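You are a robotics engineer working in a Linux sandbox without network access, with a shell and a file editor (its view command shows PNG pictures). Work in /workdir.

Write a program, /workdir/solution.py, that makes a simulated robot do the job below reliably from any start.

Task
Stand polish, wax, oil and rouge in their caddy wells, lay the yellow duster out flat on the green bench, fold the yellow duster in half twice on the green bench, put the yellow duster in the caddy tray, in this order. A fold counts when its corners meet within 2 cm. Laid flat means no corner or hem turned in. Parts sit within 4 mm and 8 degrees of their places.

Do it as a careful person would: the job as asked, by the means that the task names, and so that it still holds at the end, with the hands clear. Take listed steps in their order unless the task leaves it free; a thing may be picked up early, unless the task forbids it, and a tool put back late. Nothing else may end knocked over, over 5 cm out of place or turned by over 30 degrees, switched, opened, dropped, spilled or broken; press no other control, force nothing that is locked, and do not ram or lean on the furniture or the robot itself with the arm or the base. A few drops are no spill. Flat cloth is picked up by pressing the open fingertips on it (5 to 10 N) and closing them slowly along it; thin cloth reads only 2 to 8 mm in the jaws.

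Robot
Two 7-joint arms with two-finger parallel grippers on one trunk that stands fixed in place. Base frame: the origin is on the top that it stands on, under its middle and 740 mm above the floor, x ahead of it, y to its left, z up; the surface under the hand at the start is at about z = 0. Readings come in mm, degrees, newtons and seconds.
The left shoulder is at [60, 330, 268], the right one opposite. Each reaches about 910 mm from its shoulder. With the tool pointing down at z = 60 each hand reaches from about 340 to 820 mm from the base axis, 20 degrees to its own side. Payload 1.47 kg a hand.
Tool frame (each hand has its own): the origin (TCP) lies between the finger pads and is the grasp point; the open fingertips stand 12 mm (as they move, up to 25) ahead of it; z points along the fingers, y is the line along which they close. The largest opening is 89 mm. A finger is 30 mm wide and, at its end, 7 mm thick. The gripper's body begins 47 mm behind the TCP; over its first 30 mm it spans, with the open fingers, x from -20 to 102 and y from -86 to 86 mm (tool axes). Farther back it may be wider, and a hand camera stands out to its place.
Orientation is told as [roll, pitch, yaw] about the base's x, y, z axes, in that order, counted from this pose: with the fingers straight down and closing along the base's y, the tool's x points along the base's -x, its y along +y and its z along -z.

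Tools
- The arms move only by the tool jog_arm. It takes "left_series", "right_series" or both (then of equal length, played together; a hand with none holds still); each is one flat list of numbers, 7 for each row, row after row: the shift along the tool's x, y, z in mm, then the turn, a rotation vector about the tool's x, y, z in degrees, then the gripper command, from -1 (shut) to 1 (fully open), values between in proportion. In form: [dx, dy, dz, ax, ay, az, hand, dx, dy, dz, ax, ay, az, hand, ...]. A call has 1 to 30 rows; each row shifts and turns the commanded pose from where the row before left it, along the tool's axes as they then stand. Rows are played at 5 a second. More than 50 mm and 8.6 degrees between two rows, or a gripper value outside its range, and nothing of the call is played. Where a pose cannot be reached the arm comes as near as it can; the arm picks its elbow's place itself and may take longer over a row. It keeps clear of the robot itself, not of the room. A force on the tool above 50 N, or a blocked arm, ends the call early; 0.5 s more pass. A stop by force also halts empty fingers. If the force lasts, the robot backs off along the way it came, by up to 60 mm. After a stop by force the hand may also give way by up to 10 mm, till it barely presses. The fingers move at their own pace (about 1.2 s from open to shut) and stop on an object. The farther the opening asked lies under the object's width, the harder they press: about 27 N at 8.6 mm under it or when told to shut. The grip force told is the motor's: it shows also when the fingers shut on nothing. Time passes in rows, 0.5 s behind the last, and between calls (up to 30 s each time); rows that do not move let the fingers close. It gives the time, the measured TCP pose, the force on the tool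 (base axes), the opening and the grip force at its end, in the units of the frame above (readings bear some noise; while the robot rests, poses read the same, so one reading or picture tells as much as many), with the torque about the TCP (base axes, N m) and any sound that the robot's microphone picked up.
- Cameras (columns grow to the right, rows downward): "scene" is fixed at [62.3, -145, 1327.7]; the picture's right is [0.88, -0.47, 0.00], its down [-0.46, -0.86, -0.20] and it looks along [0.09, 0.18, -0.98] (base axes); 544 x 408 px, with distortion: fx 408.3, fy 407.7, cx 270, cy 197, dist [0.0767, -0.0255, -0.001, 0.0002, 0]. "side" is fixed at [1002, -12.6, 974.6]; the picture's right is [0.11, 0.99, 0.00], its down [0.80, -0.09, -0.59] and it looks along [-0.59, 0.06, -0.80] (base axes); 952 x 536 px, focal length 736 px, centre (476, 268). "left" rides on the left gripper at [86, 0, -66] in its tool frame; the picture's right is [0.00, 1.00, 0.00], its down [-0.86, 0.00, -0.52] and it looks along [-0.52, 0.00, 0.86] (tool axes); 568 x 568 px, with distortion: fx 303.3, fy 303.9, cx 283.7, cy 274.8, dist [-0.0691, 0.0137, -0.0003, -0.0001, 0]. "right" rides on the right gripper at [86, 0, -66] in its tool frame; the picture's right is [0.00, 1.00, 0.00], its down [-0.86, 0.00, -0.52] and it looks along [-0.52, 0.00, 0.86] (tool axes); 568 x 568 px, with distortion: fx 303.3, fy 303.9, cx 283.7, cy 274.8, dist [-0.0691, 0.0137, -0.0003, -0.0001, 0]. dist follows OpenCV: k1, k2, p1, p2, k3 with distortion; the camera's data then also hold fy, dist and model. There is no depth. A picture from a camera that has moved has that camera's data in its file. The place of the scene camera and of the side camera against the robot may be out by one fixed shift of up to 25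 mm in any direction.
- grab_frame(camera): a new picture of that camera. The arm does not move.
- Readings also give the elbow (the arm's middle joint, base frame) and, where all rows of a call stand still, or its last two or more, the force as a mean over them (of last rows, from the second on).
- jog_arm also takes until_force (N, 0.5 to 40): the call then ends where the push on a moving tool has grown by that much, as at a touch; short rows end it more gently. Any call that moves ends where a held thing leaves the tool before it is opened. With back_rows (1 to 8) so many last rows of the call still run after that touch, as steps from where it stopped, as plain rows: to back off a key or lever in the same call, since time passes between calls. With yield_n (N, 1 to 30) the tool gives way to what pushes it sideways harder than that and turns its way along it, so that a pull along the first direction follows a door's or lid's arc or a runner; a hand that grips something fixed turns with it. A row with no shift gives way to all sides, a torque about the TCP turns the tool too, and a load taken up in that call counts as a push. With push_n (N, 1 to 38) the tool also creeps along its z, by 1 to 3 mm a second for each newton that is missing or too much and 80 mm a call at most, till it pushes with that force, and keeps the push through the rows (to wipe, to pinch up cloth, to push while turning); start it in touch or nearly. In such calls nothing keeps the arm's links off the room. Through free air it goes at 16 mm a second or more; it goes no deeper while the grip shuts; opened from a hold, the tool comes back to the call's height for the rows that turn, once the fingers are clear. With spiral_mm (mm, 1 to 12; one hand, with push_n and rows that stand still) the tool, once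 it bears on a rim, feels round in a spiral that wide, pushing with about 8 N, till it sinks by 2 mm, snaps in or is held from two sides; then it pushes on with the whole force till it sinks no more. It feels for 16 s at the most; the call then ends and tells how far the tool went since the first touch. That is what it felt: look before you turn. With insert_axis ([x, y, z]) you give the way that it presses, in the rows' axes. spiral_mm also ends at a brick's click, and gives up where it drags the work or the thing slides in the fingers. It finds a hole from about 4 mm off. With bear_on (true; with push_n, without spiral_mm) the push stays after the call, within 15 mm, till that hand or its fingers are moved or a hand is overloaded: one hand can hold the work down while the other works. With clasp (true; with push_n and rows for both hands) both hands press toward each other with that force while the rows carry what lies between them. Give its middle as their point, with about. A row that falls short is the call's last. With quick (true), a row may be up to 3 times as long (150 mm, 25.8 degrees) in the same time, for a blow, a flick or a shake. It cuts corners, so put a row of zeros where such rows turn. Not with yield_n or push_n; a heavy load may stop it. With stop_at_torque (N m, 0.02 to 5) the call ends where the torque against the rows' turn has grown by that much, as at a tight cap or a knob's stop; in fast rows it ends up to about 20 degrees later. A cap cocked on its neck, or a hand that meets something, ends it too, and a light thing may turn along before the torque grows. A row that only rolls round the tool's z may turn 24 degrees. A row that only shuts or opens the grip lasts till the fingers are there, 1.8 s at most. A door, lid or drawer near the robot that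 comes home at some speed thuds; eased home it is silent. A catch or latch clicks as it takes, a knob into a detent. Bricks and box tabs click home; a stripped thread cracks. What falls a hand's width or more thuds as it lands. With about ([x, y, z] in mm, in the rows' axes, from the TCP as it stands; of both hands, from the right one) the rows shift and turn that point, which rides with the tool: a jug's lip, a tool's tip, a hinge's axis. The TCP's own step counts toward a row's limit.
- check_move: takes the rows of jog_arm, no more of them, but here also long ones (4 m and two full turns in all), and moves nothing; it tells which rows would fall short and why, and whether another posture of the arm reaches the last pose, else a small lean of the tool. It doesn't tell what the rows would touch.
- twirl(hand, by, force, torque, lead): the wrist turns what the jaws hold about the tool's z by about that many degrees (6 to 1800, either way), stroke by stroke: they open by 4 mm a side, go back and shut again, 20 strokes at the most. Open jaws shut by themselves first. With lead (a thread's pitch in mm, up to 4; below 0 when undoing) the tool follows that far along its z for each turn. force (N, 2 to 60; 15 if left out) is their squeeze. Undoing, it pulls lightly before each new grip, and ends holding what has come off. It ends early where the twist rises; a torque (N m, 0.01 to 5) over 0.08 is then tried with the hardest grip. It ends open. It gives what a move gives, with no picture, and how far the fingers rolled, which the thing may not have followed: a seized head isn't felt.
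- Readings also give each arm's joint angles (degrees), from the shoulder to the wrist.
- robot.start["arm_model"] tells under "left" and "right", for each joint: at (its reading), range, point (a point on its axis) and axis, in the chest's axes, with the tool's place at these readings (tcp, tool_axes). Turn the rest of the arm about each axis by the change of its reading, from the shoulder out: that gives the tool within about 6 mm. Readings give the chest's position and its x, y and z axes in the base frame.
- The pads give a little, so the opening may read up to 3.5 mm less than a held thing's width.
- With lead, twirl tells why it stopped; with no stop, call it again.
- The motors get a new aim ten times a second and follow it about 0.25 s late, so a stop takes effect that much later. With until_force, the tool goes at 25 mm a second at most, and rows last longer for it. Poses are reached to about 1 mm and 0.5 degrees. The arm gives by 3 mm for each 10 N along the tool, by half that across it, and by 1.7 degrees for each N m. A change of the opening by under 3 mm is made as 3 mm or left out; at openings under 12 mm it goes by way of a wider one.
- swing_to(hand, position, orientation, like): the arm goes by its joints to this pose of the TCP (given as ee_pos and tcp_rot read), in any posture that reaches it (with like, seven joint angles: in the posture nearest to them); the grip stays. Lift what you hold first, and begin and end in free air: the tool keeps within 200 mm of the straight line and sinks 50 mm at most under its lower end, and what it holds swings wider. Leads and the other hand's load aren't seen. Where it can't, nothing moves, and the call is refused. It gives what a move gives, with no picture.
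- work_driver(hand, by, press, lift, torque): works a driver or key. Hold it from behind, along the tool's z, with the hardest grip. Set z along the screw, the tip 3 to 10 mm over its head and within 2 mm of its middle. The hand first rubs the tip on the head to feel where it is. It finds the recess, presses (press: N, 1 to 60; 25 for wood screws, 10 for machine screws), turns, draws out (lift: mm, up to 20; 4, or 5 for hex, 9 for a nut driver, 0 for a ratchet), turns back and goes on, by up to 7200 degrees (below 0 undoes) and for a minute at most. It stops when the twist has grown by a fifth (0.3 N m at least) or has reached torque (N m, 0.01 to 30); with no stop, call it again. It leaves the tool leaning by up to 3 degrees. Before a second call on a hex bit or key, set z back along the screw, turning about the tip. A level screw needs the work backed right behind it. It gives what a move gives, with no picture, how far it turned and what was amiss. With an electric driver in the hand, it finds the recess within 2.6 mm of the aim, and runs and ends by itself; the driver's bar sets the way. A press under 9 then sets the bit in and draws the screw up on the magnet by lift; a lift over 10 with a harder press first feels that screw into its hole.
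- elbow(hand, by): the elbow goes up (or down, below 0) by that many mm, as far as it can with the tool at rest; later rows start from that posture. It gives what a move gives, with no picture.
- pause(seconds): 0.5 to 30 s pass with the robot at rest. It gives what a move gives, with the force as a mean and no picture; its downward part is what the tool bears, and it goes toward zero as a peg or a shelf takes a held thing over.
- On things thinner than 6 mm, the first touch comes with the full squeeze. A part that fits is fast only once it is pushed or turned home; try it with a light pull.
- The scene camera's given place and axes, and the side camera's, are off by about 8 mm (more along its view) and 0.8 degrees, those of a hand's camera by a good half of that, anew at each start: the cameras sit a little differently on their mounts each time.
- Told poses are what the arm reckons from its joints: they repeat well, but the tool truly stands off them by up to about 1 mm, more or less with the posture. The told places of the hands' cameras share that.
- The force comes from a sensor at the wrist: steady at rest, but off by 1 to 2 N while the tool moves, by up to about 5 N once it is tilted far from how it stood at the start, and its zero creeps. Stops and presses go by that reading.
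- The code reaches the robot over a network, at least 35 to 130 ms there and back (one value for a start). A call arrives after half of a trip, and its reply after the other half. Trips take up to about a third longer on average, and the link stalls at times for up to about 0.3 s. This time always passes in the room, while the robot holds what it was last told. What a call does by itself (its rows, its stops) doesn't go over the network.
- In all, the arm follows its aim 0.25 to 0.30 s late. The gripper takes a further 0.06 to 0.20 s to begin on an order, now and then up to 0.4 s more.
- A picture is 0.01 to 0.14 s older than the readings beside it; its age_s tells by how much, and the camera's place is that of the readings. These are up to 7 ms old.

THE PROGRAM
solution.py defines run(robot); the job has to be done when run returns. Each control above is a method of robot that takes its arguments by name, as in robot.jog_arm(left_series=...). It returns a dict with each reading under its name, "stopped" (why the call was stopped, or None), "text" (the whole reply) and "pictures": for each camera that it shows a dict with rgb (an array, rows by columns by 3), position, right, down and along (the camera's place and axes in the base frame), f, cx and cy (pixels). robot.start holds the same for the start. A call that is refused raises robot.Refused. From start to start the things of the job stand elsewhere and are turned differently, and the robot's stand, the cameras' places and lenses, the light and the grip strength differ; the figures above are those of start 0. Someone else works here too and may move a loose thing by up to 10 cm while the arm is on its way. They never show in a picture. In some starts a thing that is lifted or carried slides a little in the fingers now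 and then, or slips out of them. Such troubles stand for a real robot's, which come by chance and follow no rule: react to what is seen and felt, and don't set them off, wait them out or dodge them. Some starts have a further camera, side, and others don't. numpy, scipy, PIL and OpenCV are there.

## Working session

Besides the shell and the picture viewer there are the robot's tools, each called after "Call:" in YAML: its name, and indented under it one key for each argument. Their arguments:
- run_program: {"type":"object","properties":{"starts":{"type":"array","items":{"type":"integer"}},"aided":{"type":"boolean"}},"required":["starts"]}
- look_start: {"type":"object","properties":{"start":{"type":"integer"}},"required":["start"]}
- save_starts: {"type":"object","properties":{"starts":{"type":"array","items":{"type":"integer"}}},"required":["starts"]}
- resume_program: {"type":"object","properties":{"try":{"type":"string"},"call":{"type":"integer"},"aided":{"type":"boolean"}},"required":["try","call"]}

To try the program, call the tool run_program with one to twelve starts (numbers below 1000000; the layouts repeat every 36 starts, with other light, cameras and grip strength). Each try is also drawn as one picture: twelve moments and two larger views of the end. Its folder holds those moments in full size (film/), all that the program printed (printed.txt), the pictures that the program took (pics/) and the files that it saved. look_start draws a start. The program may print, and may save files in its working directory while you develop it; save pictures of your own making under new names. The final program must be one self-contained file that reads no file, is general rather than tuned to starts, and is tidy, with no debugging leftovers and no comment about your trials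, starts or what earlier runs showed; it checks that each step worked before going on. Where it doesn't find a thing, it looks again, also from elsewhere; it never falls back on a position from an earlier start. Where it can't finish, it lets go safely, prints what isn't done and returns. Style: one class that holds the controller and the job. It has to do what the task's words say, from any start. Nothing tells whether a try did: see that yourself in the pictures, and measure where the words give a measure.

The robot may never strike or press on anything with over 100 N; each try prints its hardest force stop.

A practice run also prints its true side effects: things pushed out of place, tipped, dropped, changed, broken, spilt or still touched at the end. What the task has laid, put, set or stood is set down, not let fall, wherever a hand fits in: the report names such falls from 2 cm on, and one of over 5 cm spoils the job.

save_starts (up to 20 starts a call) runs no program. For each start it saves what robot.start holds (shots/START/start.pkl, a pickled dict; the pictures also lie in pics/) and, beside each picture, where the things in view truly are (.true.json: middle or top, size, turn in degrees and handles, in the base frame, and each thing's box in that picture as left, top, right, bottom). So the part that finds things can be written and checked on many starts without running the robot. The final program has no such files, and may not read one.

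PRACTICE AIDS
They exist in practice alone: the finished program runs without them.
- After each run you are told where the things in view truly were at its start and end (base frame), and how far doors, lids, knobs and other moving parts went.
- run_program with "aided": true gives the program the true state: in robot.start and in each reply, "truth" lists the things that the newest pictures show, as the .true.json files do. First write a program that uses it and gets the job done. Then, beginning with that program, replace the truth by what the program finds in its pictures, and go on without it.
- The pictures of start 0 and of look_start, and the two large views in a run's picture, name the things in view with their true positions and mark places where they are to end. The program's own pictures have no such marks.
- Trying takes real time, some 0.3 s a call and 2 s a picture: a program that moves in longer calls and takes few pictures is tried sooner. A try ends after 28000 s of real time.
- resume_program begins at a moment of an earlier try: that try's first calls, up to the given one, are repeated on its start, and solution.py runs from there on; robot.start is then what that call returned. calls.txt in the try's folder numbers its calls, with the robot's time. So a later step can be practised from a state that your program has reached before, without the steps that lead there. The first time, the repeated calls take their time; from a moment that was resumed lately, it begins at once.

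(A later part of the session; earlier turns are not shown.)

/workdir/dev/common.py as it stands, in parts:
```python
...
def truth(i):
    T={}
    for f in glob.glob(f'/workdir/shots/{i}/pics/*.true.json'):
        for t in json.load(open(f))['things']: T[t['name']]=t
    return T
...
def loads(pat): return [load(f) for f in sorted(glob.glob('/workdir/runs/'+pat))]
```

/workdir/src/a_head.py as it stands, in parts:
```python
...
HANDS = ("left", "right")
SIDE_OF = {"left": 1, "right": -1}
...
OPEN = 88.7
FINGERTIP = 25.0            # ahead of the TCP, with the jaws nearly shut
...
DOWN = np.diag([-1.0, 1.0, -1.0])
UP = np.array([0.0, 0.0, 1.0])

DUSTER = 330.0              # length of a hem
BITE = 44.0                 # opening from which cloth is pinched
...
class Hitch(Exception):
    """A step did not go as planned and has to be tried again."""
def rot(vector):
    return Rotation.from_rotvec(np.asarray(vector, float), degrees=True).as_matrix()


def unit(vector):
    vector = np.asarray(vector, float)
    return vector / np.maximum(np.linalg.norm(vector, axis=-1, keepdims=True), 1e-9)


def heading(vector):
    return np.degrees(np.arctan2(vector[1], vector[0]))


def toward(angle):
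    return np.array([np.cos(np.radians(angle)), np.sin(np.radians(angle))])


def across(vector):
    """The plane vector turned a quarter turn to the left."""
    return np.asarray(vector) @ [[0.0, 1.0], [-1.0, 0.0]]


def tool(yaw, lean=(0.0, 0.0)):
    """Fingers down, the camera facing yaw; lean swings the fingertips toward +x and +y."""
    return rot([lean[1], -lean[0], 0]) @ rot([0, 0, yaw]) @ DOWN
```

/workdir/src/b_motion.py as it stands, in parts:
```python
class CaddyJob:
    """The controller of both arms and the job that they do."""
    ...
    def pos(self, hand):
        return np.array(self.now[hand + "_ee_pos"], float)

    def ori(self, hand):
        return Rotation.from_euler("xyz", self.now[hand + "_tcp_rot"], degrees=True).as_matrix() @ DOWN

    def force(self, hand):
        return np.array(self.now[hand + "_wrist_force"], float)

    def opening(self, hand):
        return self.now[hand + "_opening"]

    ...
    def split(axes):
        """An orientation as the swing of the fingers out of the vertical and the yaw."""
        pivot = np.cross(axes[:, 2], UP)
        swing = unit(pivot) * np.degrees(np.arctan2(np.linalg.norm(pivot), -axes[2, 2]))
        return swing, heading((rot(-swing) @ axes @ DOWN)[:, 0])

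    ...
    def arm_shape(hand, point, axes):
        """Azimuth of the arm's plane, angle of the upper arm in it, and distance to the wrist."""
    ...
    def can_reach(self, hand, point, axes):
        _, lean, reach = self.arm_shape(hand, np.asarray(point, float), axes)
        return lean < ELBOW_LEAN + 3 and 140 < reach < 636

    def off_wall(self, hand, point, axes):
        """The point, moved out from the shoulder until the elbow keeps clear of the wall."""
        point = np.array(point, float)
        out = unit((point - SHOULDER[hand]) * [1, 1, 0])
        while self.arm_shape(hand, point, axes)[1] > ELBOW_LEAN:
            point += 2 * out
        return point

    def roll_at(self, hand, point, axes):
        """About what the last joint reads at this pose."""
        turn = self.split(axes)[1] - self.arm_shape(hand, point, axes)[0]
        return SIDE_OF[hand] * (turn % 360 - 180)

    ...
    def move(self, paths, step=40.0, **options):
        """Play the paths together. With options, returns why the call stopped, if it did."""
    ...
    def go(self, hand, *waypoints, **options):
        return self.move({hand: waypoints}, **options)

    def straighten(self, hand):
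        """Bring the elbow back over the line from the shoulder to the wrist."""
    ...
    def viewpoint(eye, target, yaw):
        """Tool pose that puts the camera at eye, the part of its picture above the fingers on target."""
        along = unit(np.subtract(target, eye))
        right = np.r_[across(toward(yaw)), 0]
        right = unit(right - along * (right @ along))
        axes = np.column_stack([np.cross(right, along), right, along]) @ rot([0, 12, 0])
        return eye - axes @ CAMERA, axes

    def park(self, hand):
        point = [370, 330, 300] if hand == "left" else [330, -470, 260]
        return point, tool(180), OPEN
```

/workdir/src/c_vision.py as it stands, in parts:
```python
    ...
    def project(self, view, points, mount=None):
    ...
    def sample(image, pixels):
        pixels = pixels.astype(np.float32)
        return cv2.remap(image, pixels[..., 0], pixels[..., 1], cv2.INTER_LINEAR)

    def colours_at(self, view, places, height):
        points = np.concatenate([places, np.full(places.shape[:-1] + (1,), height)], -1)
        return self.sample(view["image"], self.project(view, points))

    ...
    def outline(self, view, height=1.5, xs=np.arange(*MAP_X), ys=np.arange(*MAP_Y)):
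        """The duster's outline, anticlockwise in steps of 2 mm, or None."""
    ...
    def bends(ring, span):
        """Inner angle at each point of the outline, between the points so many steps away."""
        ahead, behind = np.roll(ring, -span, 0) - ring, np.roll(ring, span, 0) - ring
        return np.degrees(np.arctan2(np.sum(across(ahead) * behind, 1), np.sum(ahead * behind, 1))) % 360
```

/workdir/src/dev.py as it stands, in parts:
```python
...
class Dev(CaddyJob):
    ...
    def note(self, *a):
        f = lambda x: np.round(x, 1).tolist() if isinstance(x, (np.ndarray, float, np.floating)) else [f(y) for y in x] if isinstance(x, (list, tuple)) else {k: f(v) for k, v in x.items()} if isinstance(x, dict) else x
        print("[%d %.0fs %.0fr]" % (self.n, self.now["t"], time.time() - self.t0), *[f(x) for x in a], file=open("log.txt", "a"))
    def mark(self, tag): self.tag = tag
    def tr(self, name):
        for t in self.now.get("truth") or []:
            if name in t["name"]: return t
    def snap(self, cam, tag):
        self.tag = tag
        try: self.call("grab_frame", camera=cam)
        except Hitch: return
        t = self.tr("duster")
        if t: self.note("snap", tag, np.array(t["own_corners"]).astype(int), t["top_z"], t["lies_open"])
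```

```bash
cd /workdir; cat >> src/c_vision.py <<'E'
    def tips(self, view, ring):
        """Where the outline sticks out, each place with the odds that it is a corner lying free."""
        inward = across(unit(np.roll(ring, -2, 0) - np.roll(ring, 2, 0)))
        depths = np.array([-30.0, -7, 3, 8, 14, 20])[:, None]
        light = np.log(self.colours_at(view, ring[:, None] + inward[:, None] * depths, 1.5)[..., 1] + 1)
        near, far = self.bends(ring, 6), self.bends(ring, 16)
        bend, count, found = (near + far) / 2, len(ring), []
        for i in np.flatnonzero(bend < 150):
            if np.argmin(bend[np.arange(i - 10, i + 11) % count]) != 10:
                continue
            hems = light[np.r_[i - 22:i - 4, i + 5:i + 23] % count]
            shadow, ripple = np.clip(hems[:, 0] - hems[:, 1], 0, 0.4).mean(), hems[:, 2:].std()
            doubt = 0.07 * abs(near[i] - 100) + 0.02 * abs(far[i] - 93) + 7 * (shadow + ripple) - 2.4
            edges = [unit(ring[(i + 22 * way) % count] - ring[(i + 3 * way) % count]) for way in (1, -1)]
            found.append(dict(index=i, place=ring[i], edges=edges, odds=1 / (1 + np.exp(doubt))))
        return found

    @staticmethod
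    def quadrangle(ring):
        """The four corners, anticlockwise, at which the outline's sides meet, and how far it strays."""
        box = cv2.boxPoints(cv2.minAreaRect(ring.astype(np.float32))).astype(float)
        marks = np.sort([np.argmin(np.linalg.norm(ring - corner, axis=1)) for corner in box])
        sides = [np.roll(ring, -a, 0)[:(b - a) % len(ring)] for a, b in zip(marks, np.roll(marks, -1))]
        if min(map(len, sides)) < 40:
            return box, np.inf, np.inf
        corners, blunt = [], 0.0
        for before, after in zip(sides[-1:] + sides[:-1], sides):
            parts = before[-34:-6], after[6:34]
            normals = [np.linalg.svd(part - part.mean(0))[2][1] for part in parts]
            if abs(normals[0] @ normals[1]) > 0.7:
                return box, np.inf, np.inf
            corners.append(np.linalg.solve(normals, [n @ part.mean(0) for n, part in zip(normals, parts)]))
            blunt = max(blunt, np.linalg.norm(ring - corners[-1], axis=1).min())
        corners = np.array(corners)
        wavy = max(np.abs((side - a) @ across(unit(b - a))).max()
                   for side, a, b in zip(sides, corners, np.roll(corners, -1, 0)))
        return corners, blunt, wavy

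    # ---------------------------------------------------------------- seeing the caddy

    @staticmethod
    def caddy_edges():
        """Points on the edges of the caddy's top face, and the normals that point onto that face."""
        points, normals = [], []

        def frame(low, high, counts, sense):
            for axis in (0, 1):
                for level, way in ((low[axis], sense), (high[axis], -sense)):
                    for share in (np.arange(counts[axis]) + 0.5) / counts[axis]:
                        point = np.add(low, share * np.subtract(high, low))
                        point[axis] = level
                        points.append(point)
                        normals.append(way * np.eye(2)[axis])

        frame(-CADDY_HALF, CADDY_HALF, (24, 28), 1)
        frame(TRAY - TRAY_HALF, TRAY + TRAY_HALF, (24, 20), -1)
        frame(WELLS["rouge"] - [13, 19], WELLS["rouge"] + [13, 19], (5, 4), -1)
        for name, radius, count in (("polish", 20, 28), ("wax", 25, 32), ("oil", 11, 16)):
            for angle in np.arange(count) * 360 / count:
                points.append(WELLS[name] + radius * toward(angle))
                normals.append(toward(angle))
        return np.array(points), np.array(normals)

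    @staticmethod
    def on_caddy(caddy, places, height=CADDY_TOP):
        level = np.asarray(places, float) @ rot([0, 0, caddy[2]])[:2, :2].T + caddy[:2]
        return np.concatenate([level, np.full(level.shape[:-1] + (1,), height)], -1)

    def seek(self, view, pixels, normals, reach, contrast):
        """The best edge on each normal within reach; contrast rates the colours inside and outside."""
        steps = np.arange(-reach - 1, reach + 1.01, 0.5)
        colours = self.sample(view["image"], pixels[:, None] + steps[None, :, None] * normals[:, None])
        rating, steps = contrast(colours[:, 4:], colours[:, :-4]), steps[2:-2]
        best = np.clip(np.argmax(rating * (1 - 0.4 * (steps / reach) ** 2), 1), 1, len(steps) - 2)
        before, peak, after = (rating[np.arange(len(best)), best + k] for k in (-1, 0, 1))
        offset = steps[best] + 0.25 * np.clip((before - after) / np.minimum(before - 2 * peak + after, -1e-6), -2, 2)
        inside = np.all((pixels > reach + 2) & (pixels < np.array(view["image"].shape[1::-1]) - reach - 3), 1)
        return pixels + offset[:, None] * normals, np.maximum(peak, 0) * inside

    @staticmethod
    def settle(misfit, values, weights, prior, spread, scale):
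        """Robust Gauss-Newton steps on the values, held to the prior within the spread."""
        for _ in range(3):
            errors = misfit(values)
            slopes = np.column_stack([(misfit(values + 0.05 * e) - errors) / 0.05 for e in np.eye(len(values))])
            trust = weights / (1 + (errors / scale) ** 2) ** 2
            values = values - np.linalg.solve(slopes.T @ (trust[:, None] * slopes) + np.diag(spread ** -2.0),
                                              slopes.T @ (trust * errors) + (values - prior) / spread**2)
        return values, misfit(values)

    def fit_caddy(self, views, caddy, calibrate=False, reaches=(8, 5, 3, 2, 2)):
        """The caddy's pose, the camera's mount, and the share of the edges that were found."""
        points, normals = self.caddy_edges()
        values = np.r_[caddy, self.mount]
        prior = np.r_[caddy, np.zeros(6) if calibrate else self.mount]
        spread = np.r_[100, 100, 30, [8, 8, 8, 1.2, 1.2, 1.2] if calibrate else [1e-3] * 6]

        def pixels(view, values, shift=0.0):
            return self.project(view, self.on_caddy(values, points + shift), values[3:])

        def wood(inner, outer):
            warm = inner[..., 0] > 1.15 * inner[..., 2]
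            return (inner - outer) @ [1, 0.3, -0.7] / (inner[..., 0].max(1, keepdims=True) + 20) * warm

        for reach in reaches:
            found = []
            for view in views:
                here = pixels(view, values)
                normal = across(unit(pixels(view, values, across(normals)) - here))
                normal *= np.sign(np.sum(normal * (pixels(view, values, normals) - here), 1))[:, None]
                found.append((view, normal, *self.seek(view, here, normal, reach, wood)))
            weights = np.concatenate([np.clip(rating / 0.1, 0, 1) ** 2 for *_, rating in found])
            values, errors = self.settle(
                lambda v: np.concatenate([np.sum((pixels(view, v) - at) * n, 1) for view, n, at, _ in found]),
                values, weights, prior, spread, reach / 2)
        return values[:3], values[3:], np.mean(weights * (np.abs(errors) < 0.8))

E
python3 - <<'E'
s=open('/workdir/src/a_head.py').read()
s=s.replace('''DUSTER = 330.0''','''# The caddy in its own frame: the wells lie along y at the low end of x.
CADDY_HALF, CADDY_TOP, CADDY_FLOOR = np.array([142.0, 112.0]), 41.0, 14.0
TRAY, TRAY_HALF = np.array([29.0, 0.0]), np.array([107.0, 106.0])
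WELLS = {name: np.array([-109.0, y]) for name, y in (("polish", -85), ("wax", -23), ("oil", 29), ("rouge", 84))}

DUSTER = 330.0''')
open('/workdir/src/a_head.py','w').write(s)
E
cat > src/e_cloth.py <<'E'
    # ---------------------------------------------------------------- handling cloth

    def look_at_duster(self):
        """A picture from above the clear part of the bench, and the duster's outline in it."""
        x, y = self.spot
        for eye, target in (([x - 15, y + 100], [x - 15, y]), ([x - 15, 230], [x - 15, 230]), ([x - 60, y + 60], [x - 100, y - 200])):
            self.move({"left": [(*self.viewpoint([*eye, 560], [*target, 0], 180), OPEN)], "right": [self.park("right")]})
            view = self.picture()
            for hand in HANDS:
                self.straighten(hand)
            ring = self.outline(view)
            if ring is not None:
                return view, ring
        raise Hitch("the duster is nowhere to be seen")

    def can_pinch(self, hand, place, yaw):
        point = np.array([*place, FINGERTIP + 2])
        turn = yaw - self.arm_shape(hand, point, tool(yaw))[0]
        return (self.can_reach(hand, point, tool(yaw)) and 15 < turn < 345
                and place[0] < self.spot[0] + DUSTER / 2 + 10 and -385 < place[1] < self.caddy[1] - CADDY_HALF[1] - 50)

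    def pinch(self, grips, width, draw=0.0):
        """Press the open fingertips on the cloth, shut them and lift a little; grips are (place, yaw)."""
        self.move({hand: [(self.off_wall(hand, [*place, 130], tool(yaw)), tool(yaw), width), ([*place, 60],), ([*place, 42],)]
                   for hand, (place, yaw) in grips.items()})
        self.move({hand: [([*place, FINGERTIP + 6],)] for hand, (place, _) in grips.items()}, step=4, until_force=6)
        self.move({hand: [(None, None, None, 3)] for hand in grips}, push_n=8)
        middle = np.mean([self.pos(hand) for hand in grips], 0)
        shut = {hand: [(self.pos(hand) + draw * unit((middle - self.pos(hand)) * [1, 1, 0]), None, 0, 4), (None, None, None, 3)]
                for hand in grips}
        if self.move(shut, push_n=8):
            self.move({hand: [(None, None, 0, 5)] for hand in grips}, push_n=8)
        self.note("pinched", [(hand, self.pos(hand), self.force(hand), self.opening(hand)) for hand in grips])
        self.move({hand: [(self.pos(hand) + 30 * UP,)] for hand in grips})
        self.check_hold(grips)

    def check_hold(self, hands):
        if min(self.opening(hand) for hand in hands) < 1.2:
            raise Hitch("a hand does not hold the duster")

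    def let_go(self):
        """Set down whatever cloth a hand has, and take both hands up."""
        for hand in HANDS:
            if self.grip[hand] < BITE and self.opening(hand) > 0.5:
                down = self.off_wall(hand, [*self.pos(hand)[:2], FINGERTIP + 20], self.ori(hand))
                if self.pos(hand)[2] > 150:
                    self.go(hand, ([*down[:2], 150],))
                self.go(hand, (down,), step=5, until_force=6)
        self.move({hand: [(None, None, BITE + 10, 3),
                          (self.off_wall(hand, [*self.pos(hand)[:2], max(self.pos(hand)[2], 160)], self.ori(hand)),)]
                   for hand in HANDS})

    def carry(self, stages, twist, step=25.0):
        """Move the hands as the ends of a bar.

        A stage is (middle, heading from the right hand to the left, gap, leans, opening, rows);
        twist is each hand's yaw against the bar.
        """
        paths = {hand: [] for hand in HANDS}
        for stage in stages:
            middle, angle, gap, leans, width, rows = (*stage, None, None, None)[:6]
            for hand, lean in zip(HANDS, leans or ((0, 0), (0, 0))):
                point = middle + np.r_[toward(angle), 0] * SIDE_OF[hand] * gap / 2
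                paths[hand].append((point, tool(angle + twist[hand], lean), width, rows))
        self.move(paths, step=step)

    def bar(self):
        span = self.pos("left") - self.pos("right")
        return (self.pos("left") + self.pos("right")) / 2, heading(span), np.linalg.norm(span)

    def swing_bar(self, middle, angle, gap, twist):
        """Take the hands to another place and heading without their coming nearer to each other."""
        start, turn, _ = self.bar()
        stages = []
        for share in np.linspace(0, 1, 2 + int(abs(angle - turn) // 20))[1:]:
            point, now = start + share * (middle - start), turn + share * (angle - turn)
            end = point - np.r_[toward(now), 0] * gap / 2
            point += self.off_wall("right", end, tool(now + twist["right"])) - end
            stages.append((point, now, gap))
        self.carry(stages, twist, step=35)

    # ---------------------------------------------------------------- laying it flat

    def corner_grip(self, tip, partner):
        """Where and how to pinch a tip of the outline, the outer finger just at its edge."""
        span = unit(partner - tip["place"])
        hem = max(tip["edges"], key=lambda edge: edge @ span)
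        veer = np.clip((heading(hem) - heading(span) + 180) % 360 - 180, -25, 25)
        along, inward = toward(heading(span) + veer), unit(sum(tip["edges"]))
        side = across(along) * np.clip(across(along) @ inward / 0.6, -1, 1)
        return tip["place"] + along * (BITE / 2 + 2) + side * 12, veer

    def best_pair(self, ring, tips, held, rng):
        """The two tips most likely to be the ends of one hem, as grips for both hands, or None."""
        best, choice = 0.0, None
        for left in tips:
            for right in tips:
                span = left["place"] - right["place"]
                chord, angle = np.linalg.norm(span), heading(span)
                if chord < 165 + BITE or not -20 < angle < 140:
                    continue
                grips = {}
                for hand, tip, other in (("left", left, right), ("right", right, left)):
                    place, veer = self.corner_grip(tip, other["place"])
                    grips[hand] = place, angle + 90 + veer
                if not all(self.can_pinch(hand, *grip) for hand, grip in grips.items()):
                    continue
                steps = (left["index"] - right["index"]) % len(ring)
                way = 2.0 * min(steps, len(ring) - steps)
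                straight = np.exp(-(((way - chord) / 30) ** 2))
                stale = sum(np.linalg.norm(tip["place"] - place) < 60 for tip in (left, right) for place in held)
                worth = (1 + left["odds"] + right["odds"] + straight * (0.5 + 1.5 * np.exp(-(((way - DUSTER + 3) / 14) ** 2)))
                         - 0.9 * (chord > DUSTER + 20) - 0.35 * stale + rng.uniform(0, 0.15))
                if worth > best:
                    best, choice = worth, grips
        self.note("tips", [(t["place"], round(t["odds"], 2)) for t in tips], "worth", best, choice)
        return choice

    def draw_out(self, ring, tips, rng):
        """Hang the duster from one tip and trail it across the bench."""
        x, y = self.spot
        for tip in sorted(tips, key=lambda tip: -tip["odds"] - rng.uniform(0, 0.2)):
            inward = unit(sum(tip["edges"]))
            place, yaw = tip["place"] + inward * BITE / 2, heading(inward) % 180 + 90
            hands = [hand for hand in HANDS[::-1] if self.can_pinch(hand, place, yaw)]
            if hands:
                break
        else:
            raise Hitch("no part of the duster can be reached")
        hand, other = hands[0], HANDS[hands[0] == "left"]
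        self.move({other: [self.park(other)]})
        self.pinch({hand: (place, yaw)}, BITE)
        start, end = ([x - 20, -300], [x - 20, y + 140]) if hand == "right" else ([x - 20, y + 160], [x - 20, y - 120])
        self.go(hand, (self.off_wall(hand, [*place, 200], tool(yaw)),), ([*start, 470], tool(180)), step=35)
        self.check_hold([hand])
        self.go(hand, ([*np.add(start, end) / 2, 200],), ([*end, FINGERTIP + 10],), (None, None, BITE + 10, 4), ([*end, 150],), step=25)

    def spread_once(self, ring, grips):
        """Hang the duster taut between the hands and trail it onto the bench; returns where they let go."""
        span = grips["left"][0] - grips["right"][0]
        outward = across(span) @ (ring.mean(0) - grips["right"][0]) > 0
        self.pinch(grips, BITE, draw=BITE / 4)
        twist = {"left": 90, "right": 90}
        x, y = self.spot
        self.swing_bar(np.array([x, y, 370]), 90, max(self.bar()[2] - 10, 150), twist)
        self.check_hold(HANDS)
        middle, angle, gap = self.bar()
        self.move({hand: [(self.pos(hand) + [0, SIDE_OF[hand] * max(380 - gap, 2) / 2, 0],)] for hand in HANDS}, step=5, until_force=2.5)
        self.check_hold(HANDS)
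        gap = self.bar()[2] - 6
        self.note("stretched", gap, "outward", outward, [self.opening(h) for h in HANDS])
        y = max(y, gap / 2 - 252)
        way, lean = (1, -25) if outward else (-1, 15)
        high, low = ((lean, 0),) * 2, ((0, 0) if outward else (-8, 0),) * 2
        self.carry([([x - way * 162, y, 360], 90, gap, high), ([x - way * 150, y, 305], 90, gap, high),
                    ([x + way * 15, y, 130], 90, gap, low), ([x + way * 115, y, 48], 90, gap, low),
                    ([x + way * 153, y, 36], 90, gap, low)], twist)
        self.check_hold(HANDS)
        self.release_hem(x + way * 153, y, gap, low, twist)
        return [np.array([x + way * 160, y + side * (gap / 2 + 25)]) for side in (1, -1)]

    def release_hem(self, x, y, gap, low, twist):
        self.carry([([x, y, 29], 90, gap, low), ([x, y, 29], 90, gap + BITE, low, BITE, 4), ([x, y, 29], 90, gap + BITE, low, None, 2),
                    ([max(x, 300), y, 100], 90, gap + BITE, low)], twist)

    def lies_flat(self, ring):
        corners, blunt, wavy = self.quadrangle(ring)
        sides = np.linalg.norm(corners - np.roll(corners, 1, 0), axis=1)
        cover = cv2.contourArea(ring.astype(np.float32)) / DUSTER**2
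        self.note("flat?", corners, sides, "blunt", blunt, "wavy", wavy, "cover", 100 * cover)
        return cover > 0.955 and sides.min() > DUSTER - 14 and blunt < 7 and wavy < 12

    def spread(self, rng):
        held, idle = [], 0
        for _ in range(16):
            self.mark("look")
            view, ring = self.look_at_duster()
            if self.lies_flat(ring):
                return ring
            tips = self.tips(view, ring)
            grips = self.best_pair(ring, tips, held, rng)
            try:
                if grips:
                    held = self.spread_once(ring, grips)
                else:
                    self.draw_out(ring, tips, rng)
                    held = []
            except Hitch as hitch:
                self.note("HITCH", hitch)
                self.let_go()
        raise Hitch("the duster would not lie flat")

    # ---------------------------------------------------------------- folding it

    @staticmethod
    def midline(corners, direction):
        """Ends of the outline's middle line that runs most nearly along direction: (left, right)."""
        middles = (corners + np.roll(corners, -1, 0)) / 2
        k = np.argmax((middles - np.roll(middles, 2, 0)) @ direction)
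        return middles[k], middles[k - 2]

    def fold(self, corners, angle, twist, start):
        """Lift the duster by its middle line and trail both halves down to the same side."""
        ends = self.midline(corners, toward(angle))
        line = unit(ends[0] - ends[1])
        self.pinch({hand: (end - SIDE_OF[hand] * 11 * line, heading(line) + twist[hand]) for hand, end in zip(HANDS, ends)}, 50)
        middle, turn, gap = self.bar()
        way = np.array([0, 1.0, 0]) if angle == 0 else np.array([1.0, 0, 0])
        self.carry([([*middle[:2], 195], turn, gap), ([*start, 195], angle, gap)], twist)
        self.check_hold(HANDS)
        self.mark("hung"); self.snap("side", "hung")
        self.trail(np.array([*start, 0.0]), way, angle, gap, twist, 160)

    def trail(self, start, way, angle, gap, twist, length, leans=None):
        stages = [(15, 165), (90, 75), (length - 25, 36), (length - 5, 31)]
        self.carry([(start + way * ahead + UP * z, angle, gap, leans) for ahead, z in stages], twist, step=18)
        self.check_hold(HANDS)
        self.mark("trailed"); self.snap("side", "trailed")
        self.carry([(start + way * (length + 5) + UP * 33, angle, gap, leans, 40, 4),
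                    (start + way * (length + 25) + UP * 55, angle, gap, leans, None, 3),
                    (start + way * (length + 25) + UP * 130, angle, gap, leans)], twist)

    def stow(self, corners, margin):
        """Take the folded duster by its last fold and lay it in the tray."""
        twist = {"left": 180, "right": 0}
        far = np.argmax((corners + np.roll(corners, -1, 0))[:, 0])
        ends = corners[(far + 1) % 4], corners[far]
        line = unit(ends[0] - ends[1])
        self.pinch({hand: (end - SIDE_OF[hand] * 13 * line + across(line) * (margin + BITE / 2), heading(line) + twist[hand])
                    for hand, end in zip(HANDS, ends)}, BITE)
        middle, turn, gap = self.bar()
        start = self.on_caddy(self.caddy, TRAY - [78, 0], CADDY_FLOOR)
        angle, leans = 90 + self.caddy[2], ((0, 0), (0, 15))
        self.carry([([middle[0] - 60, middle[1], 150], turn, gap), ([400, middle[1], 300], angle, gap),
                    ([400, start[1], 300], angle, gap, leans), (start + UP * 195, angle, gap, leans)], twist)
        self.check_hold(HANDS)
        self.mark("hung"); self.snap("side", "hung")
        self.trail(start, np.r_[toward(self.caddy[2]), 0], angle, gap, twist, 140, leans)

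E
cat > src/x2.py <<'E'
class X(Dev):
    def release_hem(self, x, y, gap, low, twist):
        v = int(self.rng.integers(3)); self.note("variant", v)
        if v == 0: return Dev.release_hem(self, x, y, gap, low, twist)
        if v == 1:
            return self.carry([([x, y, 38], 90, gap + BITE + 10, low, BITE, 3), ([x, y, 38], 90, gap + BITE + 10, low, None, 2), ([max(x, 300), y, 100], 90, gap + BITE + 10, low)], twist)
        self.carry([([x, y, 29], 90, gap, low)], twist)
        self.move({h: [(None, None, None, 2), (self.pos(h) + [0, SIDE_OF[h] * (BITE / 2 + 4), 0], None, BITE, 4), (None, None, None, 2)] for h in HANDS}, push_n=3)
        self.carry([([max(x, 300), y, 100], 90, gap + BITE + 8, low)], twist)
    def picture(self):
        v = Dev.picture(self); t = self.tr("duster")
        if t: self.note("TRUE", self.tag, np.array(t["own_corners"]).astype(int), t["top_z"], 100 * t["lies_open"])
        return v
def run(robot):
    j = X(robot); j.rng = rng = np.random.default_rng(int(robot.start["pictures"]["left"]["rgb"].sum()))
    cad = j.tr("caddy" + "") and np.r_[j.tr("polishing caddy")["centre"][:2], 0.0]
    j.straighten("left")
    views = []; j.mark("survey")
    for eye, target, yaw in (([340, 210, 500], [370, 210, 0], 20), ([400, 110, 400], [390, 260, 0], 100), ([470, 330, 400], [380, 300, 0], 200)):
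        j.move({"left": [j.viewpoint(eye, target, yaw)], "right": [j.park("right")]}); views.append(j.picture())
    j.caddy, j.mount, q = j.fit_caddy(views, cad, True)
    j.note("caddy", j.caddy, cad, j.mount, q)
    j.spot = np.array([414.0, cad[1] - 231 - 165 - 20])
    try:
        ring = j.spread(rng)
        x, y = j.spot
        j.fold(j.quadrangle(ring)[0], 0, {"left": 180, "right": 180}, [x, y - 5])
        j.mark("fold1"); view, ring = j.look_at_duster(); j.note("quad", j.quadrangle(ring))
        c = j.quadrangle(ring)[0]
        j.fold(c, 90, {"left": 180, "right": 0}, [x - 70, c[:, 1].mean()])
        j.mark("fold2"); view, ring = j.look_at_duster(); j.note("quad", j.quadrangle(ring))
        m = float(rng.choice([0, 10])); j.note("margin", m)
        j.stow(j.quadrangle(ring)[0], m)
        j.move({"left": [(*j.viewpoint([430, 351, 400], [430, 351, 0], 200), OPEN)], "right": [([400, -50, 250], tool(120))]})
        j.mark("stowed"); j.picture()
    except Hitch as e:
        j.note("FAILED", e)
E
cat src/a_head.py src/b_motion.py src/c_vision.py src/e_cloth.py src/dev.py src/x2.py > solution.py
cat > dev/dry.py <<'E'
"""Kinematic dry run: a fake robot that follows rows exactly and serves saved pictures."""
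import sys,os; sys.path[:0]=['/workdir','/workdir/dev']
from common import *
import solution as S
class Dry:
    class Refused(Exception): pass
    def __init__(s,i,pics):
        s.start=start(i); s.start['truth']=list(truth(i).values()); s.now=dict(s.start); s.pics=pics; s.k=0
    def jog_arm(s,until_force=None,**kw):
        for h in S.HANDS:
            if h+'_series' not in kw: continue
            p=np.array(s.now[h+'_ee_pos']);R=Rotation.from_euler('xyz',s.now[h+'_tcp_rot'],degrees=True).as_matrix()@DOWN
            rows=np.reshape(kw[h+'_series'],(-1,7)); assert len(rows)<=30
            if until_force==2.5: rows=rows[:2]
            for r in rows:
                assert np.linalg.norm(r[:3])<=50 and np.linalg.norm(r[3:6])<=8.6,r
                p=p+R@r[:3];R=R@rot(r[3:6])
                az,lean,reach=S.CaddyJob.arm_shape(h,p,R)
                if lean>120.5 or reach>640 or reach<138 or abs(S.CaddyJob.roll_at(S.CaddyJob,h,p,R))>168: print('WARN',h,p.round(),round(lean),round(reach),round(S.CaddyJob.roll_at(S.CaddyJob,h,p,R)))
            s.now[h+'_ee_pos']=p.tolist();s.now[h+'_tcp_rot']=Rotation.from_matrix(R@DOWN).as_euler('xyz',degrees=True).tolist();s.now[h+'_opening']=max(3,(rows[-1,6]+1)*44.35)
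        s.now['t']+=0.2*len(rows)+.5; s.now['stopped']=None
        return dict(s.now)
    def swing_to(s,**k): return dict(s.now)
    def grab_frame(s,camera):
        if camera!='left': raise s.Refused()
        d=s.pics[min(s.k,len(s.pics)-1)]; s.k+=1
        return dict(pictures={'left':{k:d[k] for k in 'rgb position right down along f fy cx cy dist'.split()}},truth=d['truth'])
if __name__=='__main__':
    os.makedirs('/tmp/dry',exist_ok=True); os.chdir('/tmp/dry'); os.system('rm -f /tmp/dry/*')
    pics=loads('005_start0/p*_s[123].pkl')+sum([loads(p+'.pkl') for p in sys.argv[1:]],[])
    S.run(Dry(0,pics)); print(open('log.txt').read())
E
python3 dev/dry.py '007_start17/p*left_l*' '006_start21/p039*' | cut -c1-260 | grep -v -E "TRUE|pinched|variant"
```

```text
[7 11s 0r] caddy [401.1, 350.0, -0.8] [400.0, 351.0, 0.0] [0.2, -1.0, 6.7, -0.4, -0.1, 0.8] 0.9
[11 13s 0r] flat? [[282.5, -156.0], [436.6, -81.4], [396.0, 39.0], [215.0, 27.7]] [195.7, 171.2, 127.1, 181.3] blunt 13.6 wavy 36.6 cover 21.1
[11 13s 0r] tips [[[249.2, -93.9], 0.0], [[274.7, -142.5], 0.6], [[435.0, -73.3], 0.2], [[420.4, -28.5], 0.0], [[384.2, 34.8], 0.0], [[215.1, 17.7], 0.4]] worth 1.6 {'left': [[408.7, -4.3], 52.3], 'right': [[240.2, 8.1], 95.5]}
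[18 28s 0r] stretched 163.2 outward False [3, 3]
[24 39s 0r] flat? [[334.2, -217.6], [608.3, -226.9], [616.4, 15.5], [342.4, 24.7]] [242.5, 274.2, 242.5, 274.2] blunt inf wavy inf cover 49.8
[24 39s 0r] tips [[[370.8, -218.4], 0.0], [[509.4, -219.7], 0.5], [[563.6, -207.8], 0.1], [[608.5, -181.1], 0.2], [[614.8, -23.0], 0.2], [[594.1, -2.0], 0.2], [[434.7, 21.6], 0.0], [[371.3, 1.2], 0.1], [[343.7, -129.1], 0.1], [[335.2, -189.0], 0.4]] worth 1.7 
[31 51s 1r] stretched 164.0 outward True [3, 3]
[39 64s 1r] flat? [[275.7, -249.0], [523.9, -198.6], [566.4, 3.2], [291.8, -15.6]] [234.0, 253.3, 206.3, 275.3] blunt 15.9 wavy 16.5 cover 51.0
[39 64s 1r] tips [[[271.4, -137.0], 0.1], [[283.7, -234.9], 0.5], [[316.6, -240.0], 0.1], [[423.5, -225.8], 0.5], [[478.8, -221.6], 0.2], [[524.6, -199.2], 0.0], [[565.6, -36.1], 0.1], [[552.5, -5.1], 0.4], [[295.5, -15.8], 0.2]] worth 2.1 {'left': [[303.6, -4
[46 75s 1r] stretched 164.0 outward False [3, 3]
[52 87s 1r] flat? [[354.5, -282.1], [600.3, -249.6], [599.9, 44.2], [334.4, 42.8]] [325.6, 247.9, 293.7, 265.5] blunt 8.2 wavy 17.4 cover 75.2
[52 87s 1r] tips [[[357.2, -278.6], 0.6], [[589.7, -252.5], 0.3], [[607.2, -228.8], 0.1], [[592.2, 40.3], 0.1], [[334.8, 42.3], 0.9]] worth 4.5 {'left': [[346.1, 17.9], 178.2], 'right': [[364.2, -252.7], 191.5]}
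[59 98s 1r] stretched 252.0 outward False [3, 3]
[65 108s 1r] flat? [[240.6, -258.1], [566.2, -295.6], [550.0, 37.8], [249.4, 20.7]] [278.9, 327.7, 333.8, 301.0] blunt 3.6 wavy 19.0 cover 96.0
[65 108s 1r] tips [[[237.6, -261.8], 0.6], [[302.4, -280.4], 0.1], [[564.1, -295.4], 0.9], [[547.9, 35.7], 0.2], [[248.5, 29.3], 0.5]] worth 3.6 {'left': [[540.3, 9.9], 190.1], 'right': [[555.3, -270.1], 172.4]}
[72 120s 1r] stretched 261.2 outward True [3, 3]
[80 133s 1r] flat? [[245.0, -259.4], [571.9, -281.1], [563.6, 22.3], [255.4, 53.4]] [313.0, 327.7, 303.6, 309.8] blunt 4.4 wavy 21.3 cover 96.7
[80 133s 1r] tips [[[240.6, -263.0], 0.7], [[304.2, -284.3], 0.1], [[572.3, -284.1], 0.7], [[561.4, 23.0], 0.6], [[258.9, 53.3], 0.8]] worth 3.2 {'left': [[553.0, -2.5], 188.3], 'right': [[560.8, -259.9], 178.9]}
[87 144s 1r] stretched 238.8 outward True [3, 3]
[95 157s 1r] flat? [[261.2, -249.8], [595.1, -258.8], [591.8, 52.0], [277.7, 76.0]] [326.2, 334.0, 310.9, 315.0] blunt 12.4 wavy 15.0 cover 97.1
[95 157s 1r] tips [[[263.5, -250.3], 0.6], [[594.9, -261.7], 0.6], [[590.3, 33.7], 0.1], [[574.7, 54.1], 0.2], [[279.2, 74.8], 0.8]] worth 4.4 {'left': [[288.9, 49.8], 174.6], 'right': [[276.7, -227.0], 177.2]}
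[102 168s 1r] stretched 258.3 outward False [3, 3]
[110 181s 2r] flat? [[242.3, -258.1], [573.6, -294.9], [560.4, 41.3], [249.7, 38.8]] [297.0, 333.3, 336.4, 310.7] blunt 4.3 wavy 17.5 cover 98.7
[110 181s 2r] tips [[[240.6, -266.0], 0.6], [[571.5, -294.8], 0.8], [[556.8, 38.7], 0.4], [[251.3, 37.9], 0.5]] worth 3.5 {'left': [[548.7, 13.1], 188.9], 'right': [[561.1, -270.1], 176.3]}
[117 192s 2r] stretched 265.2 outward True [3, 3]
[125 205s 2r] flat? [[264.1, -265.5], [589.7, -292.2], [608.8, 15.5], [305.7, 61.8]] [329.9, 326.7, 308.3, 306.5] blunt 3.4 wavy 7.7 cover 95.5
[125 205s 2r] tips [[[267.0, -263.7], 0.6], [[588.8, -290.5], 0.8], [[615.5, 10.6], 0.7], [[305.9, 59.5], 0.8]] worth 4.4 {'left': [[313.6, 33.8], 170.2], 'right': [[280.1, -240.3], 177.4]}
[132 216s 2r] stretched 257.5 outward False [3, 3]
[138 227s 2r] flat? [[264.1, -265.5], [589.7, -292.2], [608.8, 15.5], [305.7, 61.8]] [329.9, 326.7, 308.3, 306.5] blunt 3.4 wavy 7.7 cover 95.5
[138 227s 2r] tips [[[267.0, -263.7], 0.6], [[588.8, -290.5], 0.8], [[615.5, 10.6], 0.7], [[305.9, 59.5], 0.8]] worth 3.7 {'left': [[313.6, 33.8], 170.2], 'right': [[280.1, -240.3], 177.4]}
[145 238s 2r] stretched 257.5 outward False [3, 3]
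[153 251s 2r] flat? [[264.1, -265.5], [589.7, -292.2], [608.8, 15.5], [305.7, 61.8]] [329.9, 326.7, 308.3, 306.5] blunt 3.4 wavy 7.7 cover 95.5
[153 251s 2r] tips [[[267.0, -263.7], 0.6], [[588.8, -290.5], 0.8], [[615.5, 10.6], 0.7], [[305.9, 59.5], 0.8]] worth 3.7 {'left': [[313.6, 33.8], 170.2], 'right': [[280.1, -240.3], 177.4]}
[160 262s 2r] stretched 257.5 outward False [3, 3]
[166 273s 2r] flat? [[264.1, -265.5], [589.7, -292.2], [608.8, 15.5], [305.7, 61.8]] [329.9, 326.7, 308.3, 306.5] blunt 3.4 wavy 7.7 cover 95.5
[166 273s 2r] tips [[[267.0, -263.7], 0.6], [[588.8, -290.5], 0.8], [[615.5, 10.6], 0.7], [[305.9, 59.5], 0.8]] worth 3.7 {'left': [[313.6, 33.8], 170.2], 'right': [[280.1, -240.3], 177.4]}
[173 284s 2r] stretched 257.5 outward False [3, 3]
[181 297s 2r] flat? [[264.1, -265.5], [589.7, -292.2], [608.8, 15.5], [305.7, 61.8]] [329.9, 326.7, 308.3, 306.5] blunt 3.4 wavy 7.7 cover 95.5
[181 297s 2r] tips [[[267.0, -263.7], 0.6], [[588.8, -290.5], 0.8], [[615.5, 10.6], 0.7], [[305.9, 59.5], 0.8]] worth 3.7 {'left': [[313.6, 33.8], 170.2], 'right': [[280.1, -240.3], 177.4]}
[188 308s 3r] stretched 257.5 outward False [3, 3]
[196 320s 3r] flat? [[264.1, -265.5], [589.7, -292.2], [608.8, 15.5], [305.7, 61.8]] [329.9, 326.7, 308.3, 306.5] blunt 3.4 wavy 7.7 cover 95.5
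[196 320s 3r] tips [[[267.0, -263.7], 0.6], [[588.8, -290.5], 0.8], [[615.5, 10.6], 0.7], [[305.9, 59.5], 0.8]] worth 3.6 {'left': [[313.6, 33.8], 170.2], 'right': [[280.1, -240.3], 177.4]}
[203 331s 3r] stretched 257.5 outward False [3, 3]
[209 342s 3r] flat? [[264.1, -265.5], [589.7, -292.2], [608.8, 15.5], [305.7, 61.8]] [329.9, 326.7, 308.3, 306.5] blunt 3.4 wavy 7.7 cover 95.5
[209 342s 3r] tips [[[267.0, -263.7], 0.6], [[588.8, -290.5], 0.8], [[615.5, 10.6], 0.7], [[305.9, 59.5], 0.8]] worth 3.8 {'left': [[313.6, 33.8], 170.2], 'right': [[280.1, -240.3], 177.4]}
[216 353s 3r] stretched 257.5 outward False [3, 3]
[222 365s 3r] flat? [[264.1, -265.5], [589.7, -292.2], [608.8, 15.5], [305.7, 61.8]] [329.9, 326.7, 308.3, 306.5] blunt 3.4 wavy 7.7 cover 95.5
[222 365s 3r] tips [[[267.0, -263.7], 0.6], [[588.8, -290.5], 0.8], [[615.5, 10.6], 0.7], [[305.9, 59.5], 0.8]] worth 3.6 {'left': [[313.6, 33.8], 170.2], 'right': [[280.1, -240.3], 177.4]}
[229 376s 3r] stretched 257.5 outward False [3, 3]
[233 386s 3r] FAILED the duster would not lie flat
```

```bash
cd /workdir; ls; ls src dev runs | head -120; wc -l src/*
```

```text
dev
exp
pics
runs
shots
solution.py
src
start0
viz
dev:
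a.py
common.py
dry.py
load_sol.py
looks.py
mounts.pkl
pics.py
pk.py
recs.py
t_cal.py
t_cal2.py
t_corner.py
t_feat.py
vis.py

runs:
003_start0
004_start0
004_start15
004_start2
004_start5
005_start0
005_start1
005_start19
005_start29
005_start3
005_start34
005_start4
005_start7
006_start0
006_start10
006_start15
006_start2
006_start21
006_start24
007_start0
007_start10
007_start15
007_start17
007_start18
007_start2
007_start21
007_start23
007_start25
007_start27
007_start31
007_start32
008_start0
008_start12

src:
a_head.py
b_motion.py
c_vision.py
dev.py
e_cloth.py
x1.py
x2.py
   60 src/a_head.py
  153 src/b_motion.py
  187 src/c_vision.py
   33 src/dev.py
  239 src/e_cloth.py
   27 src/x1.py
   37 src/x2.py
  736 total
```

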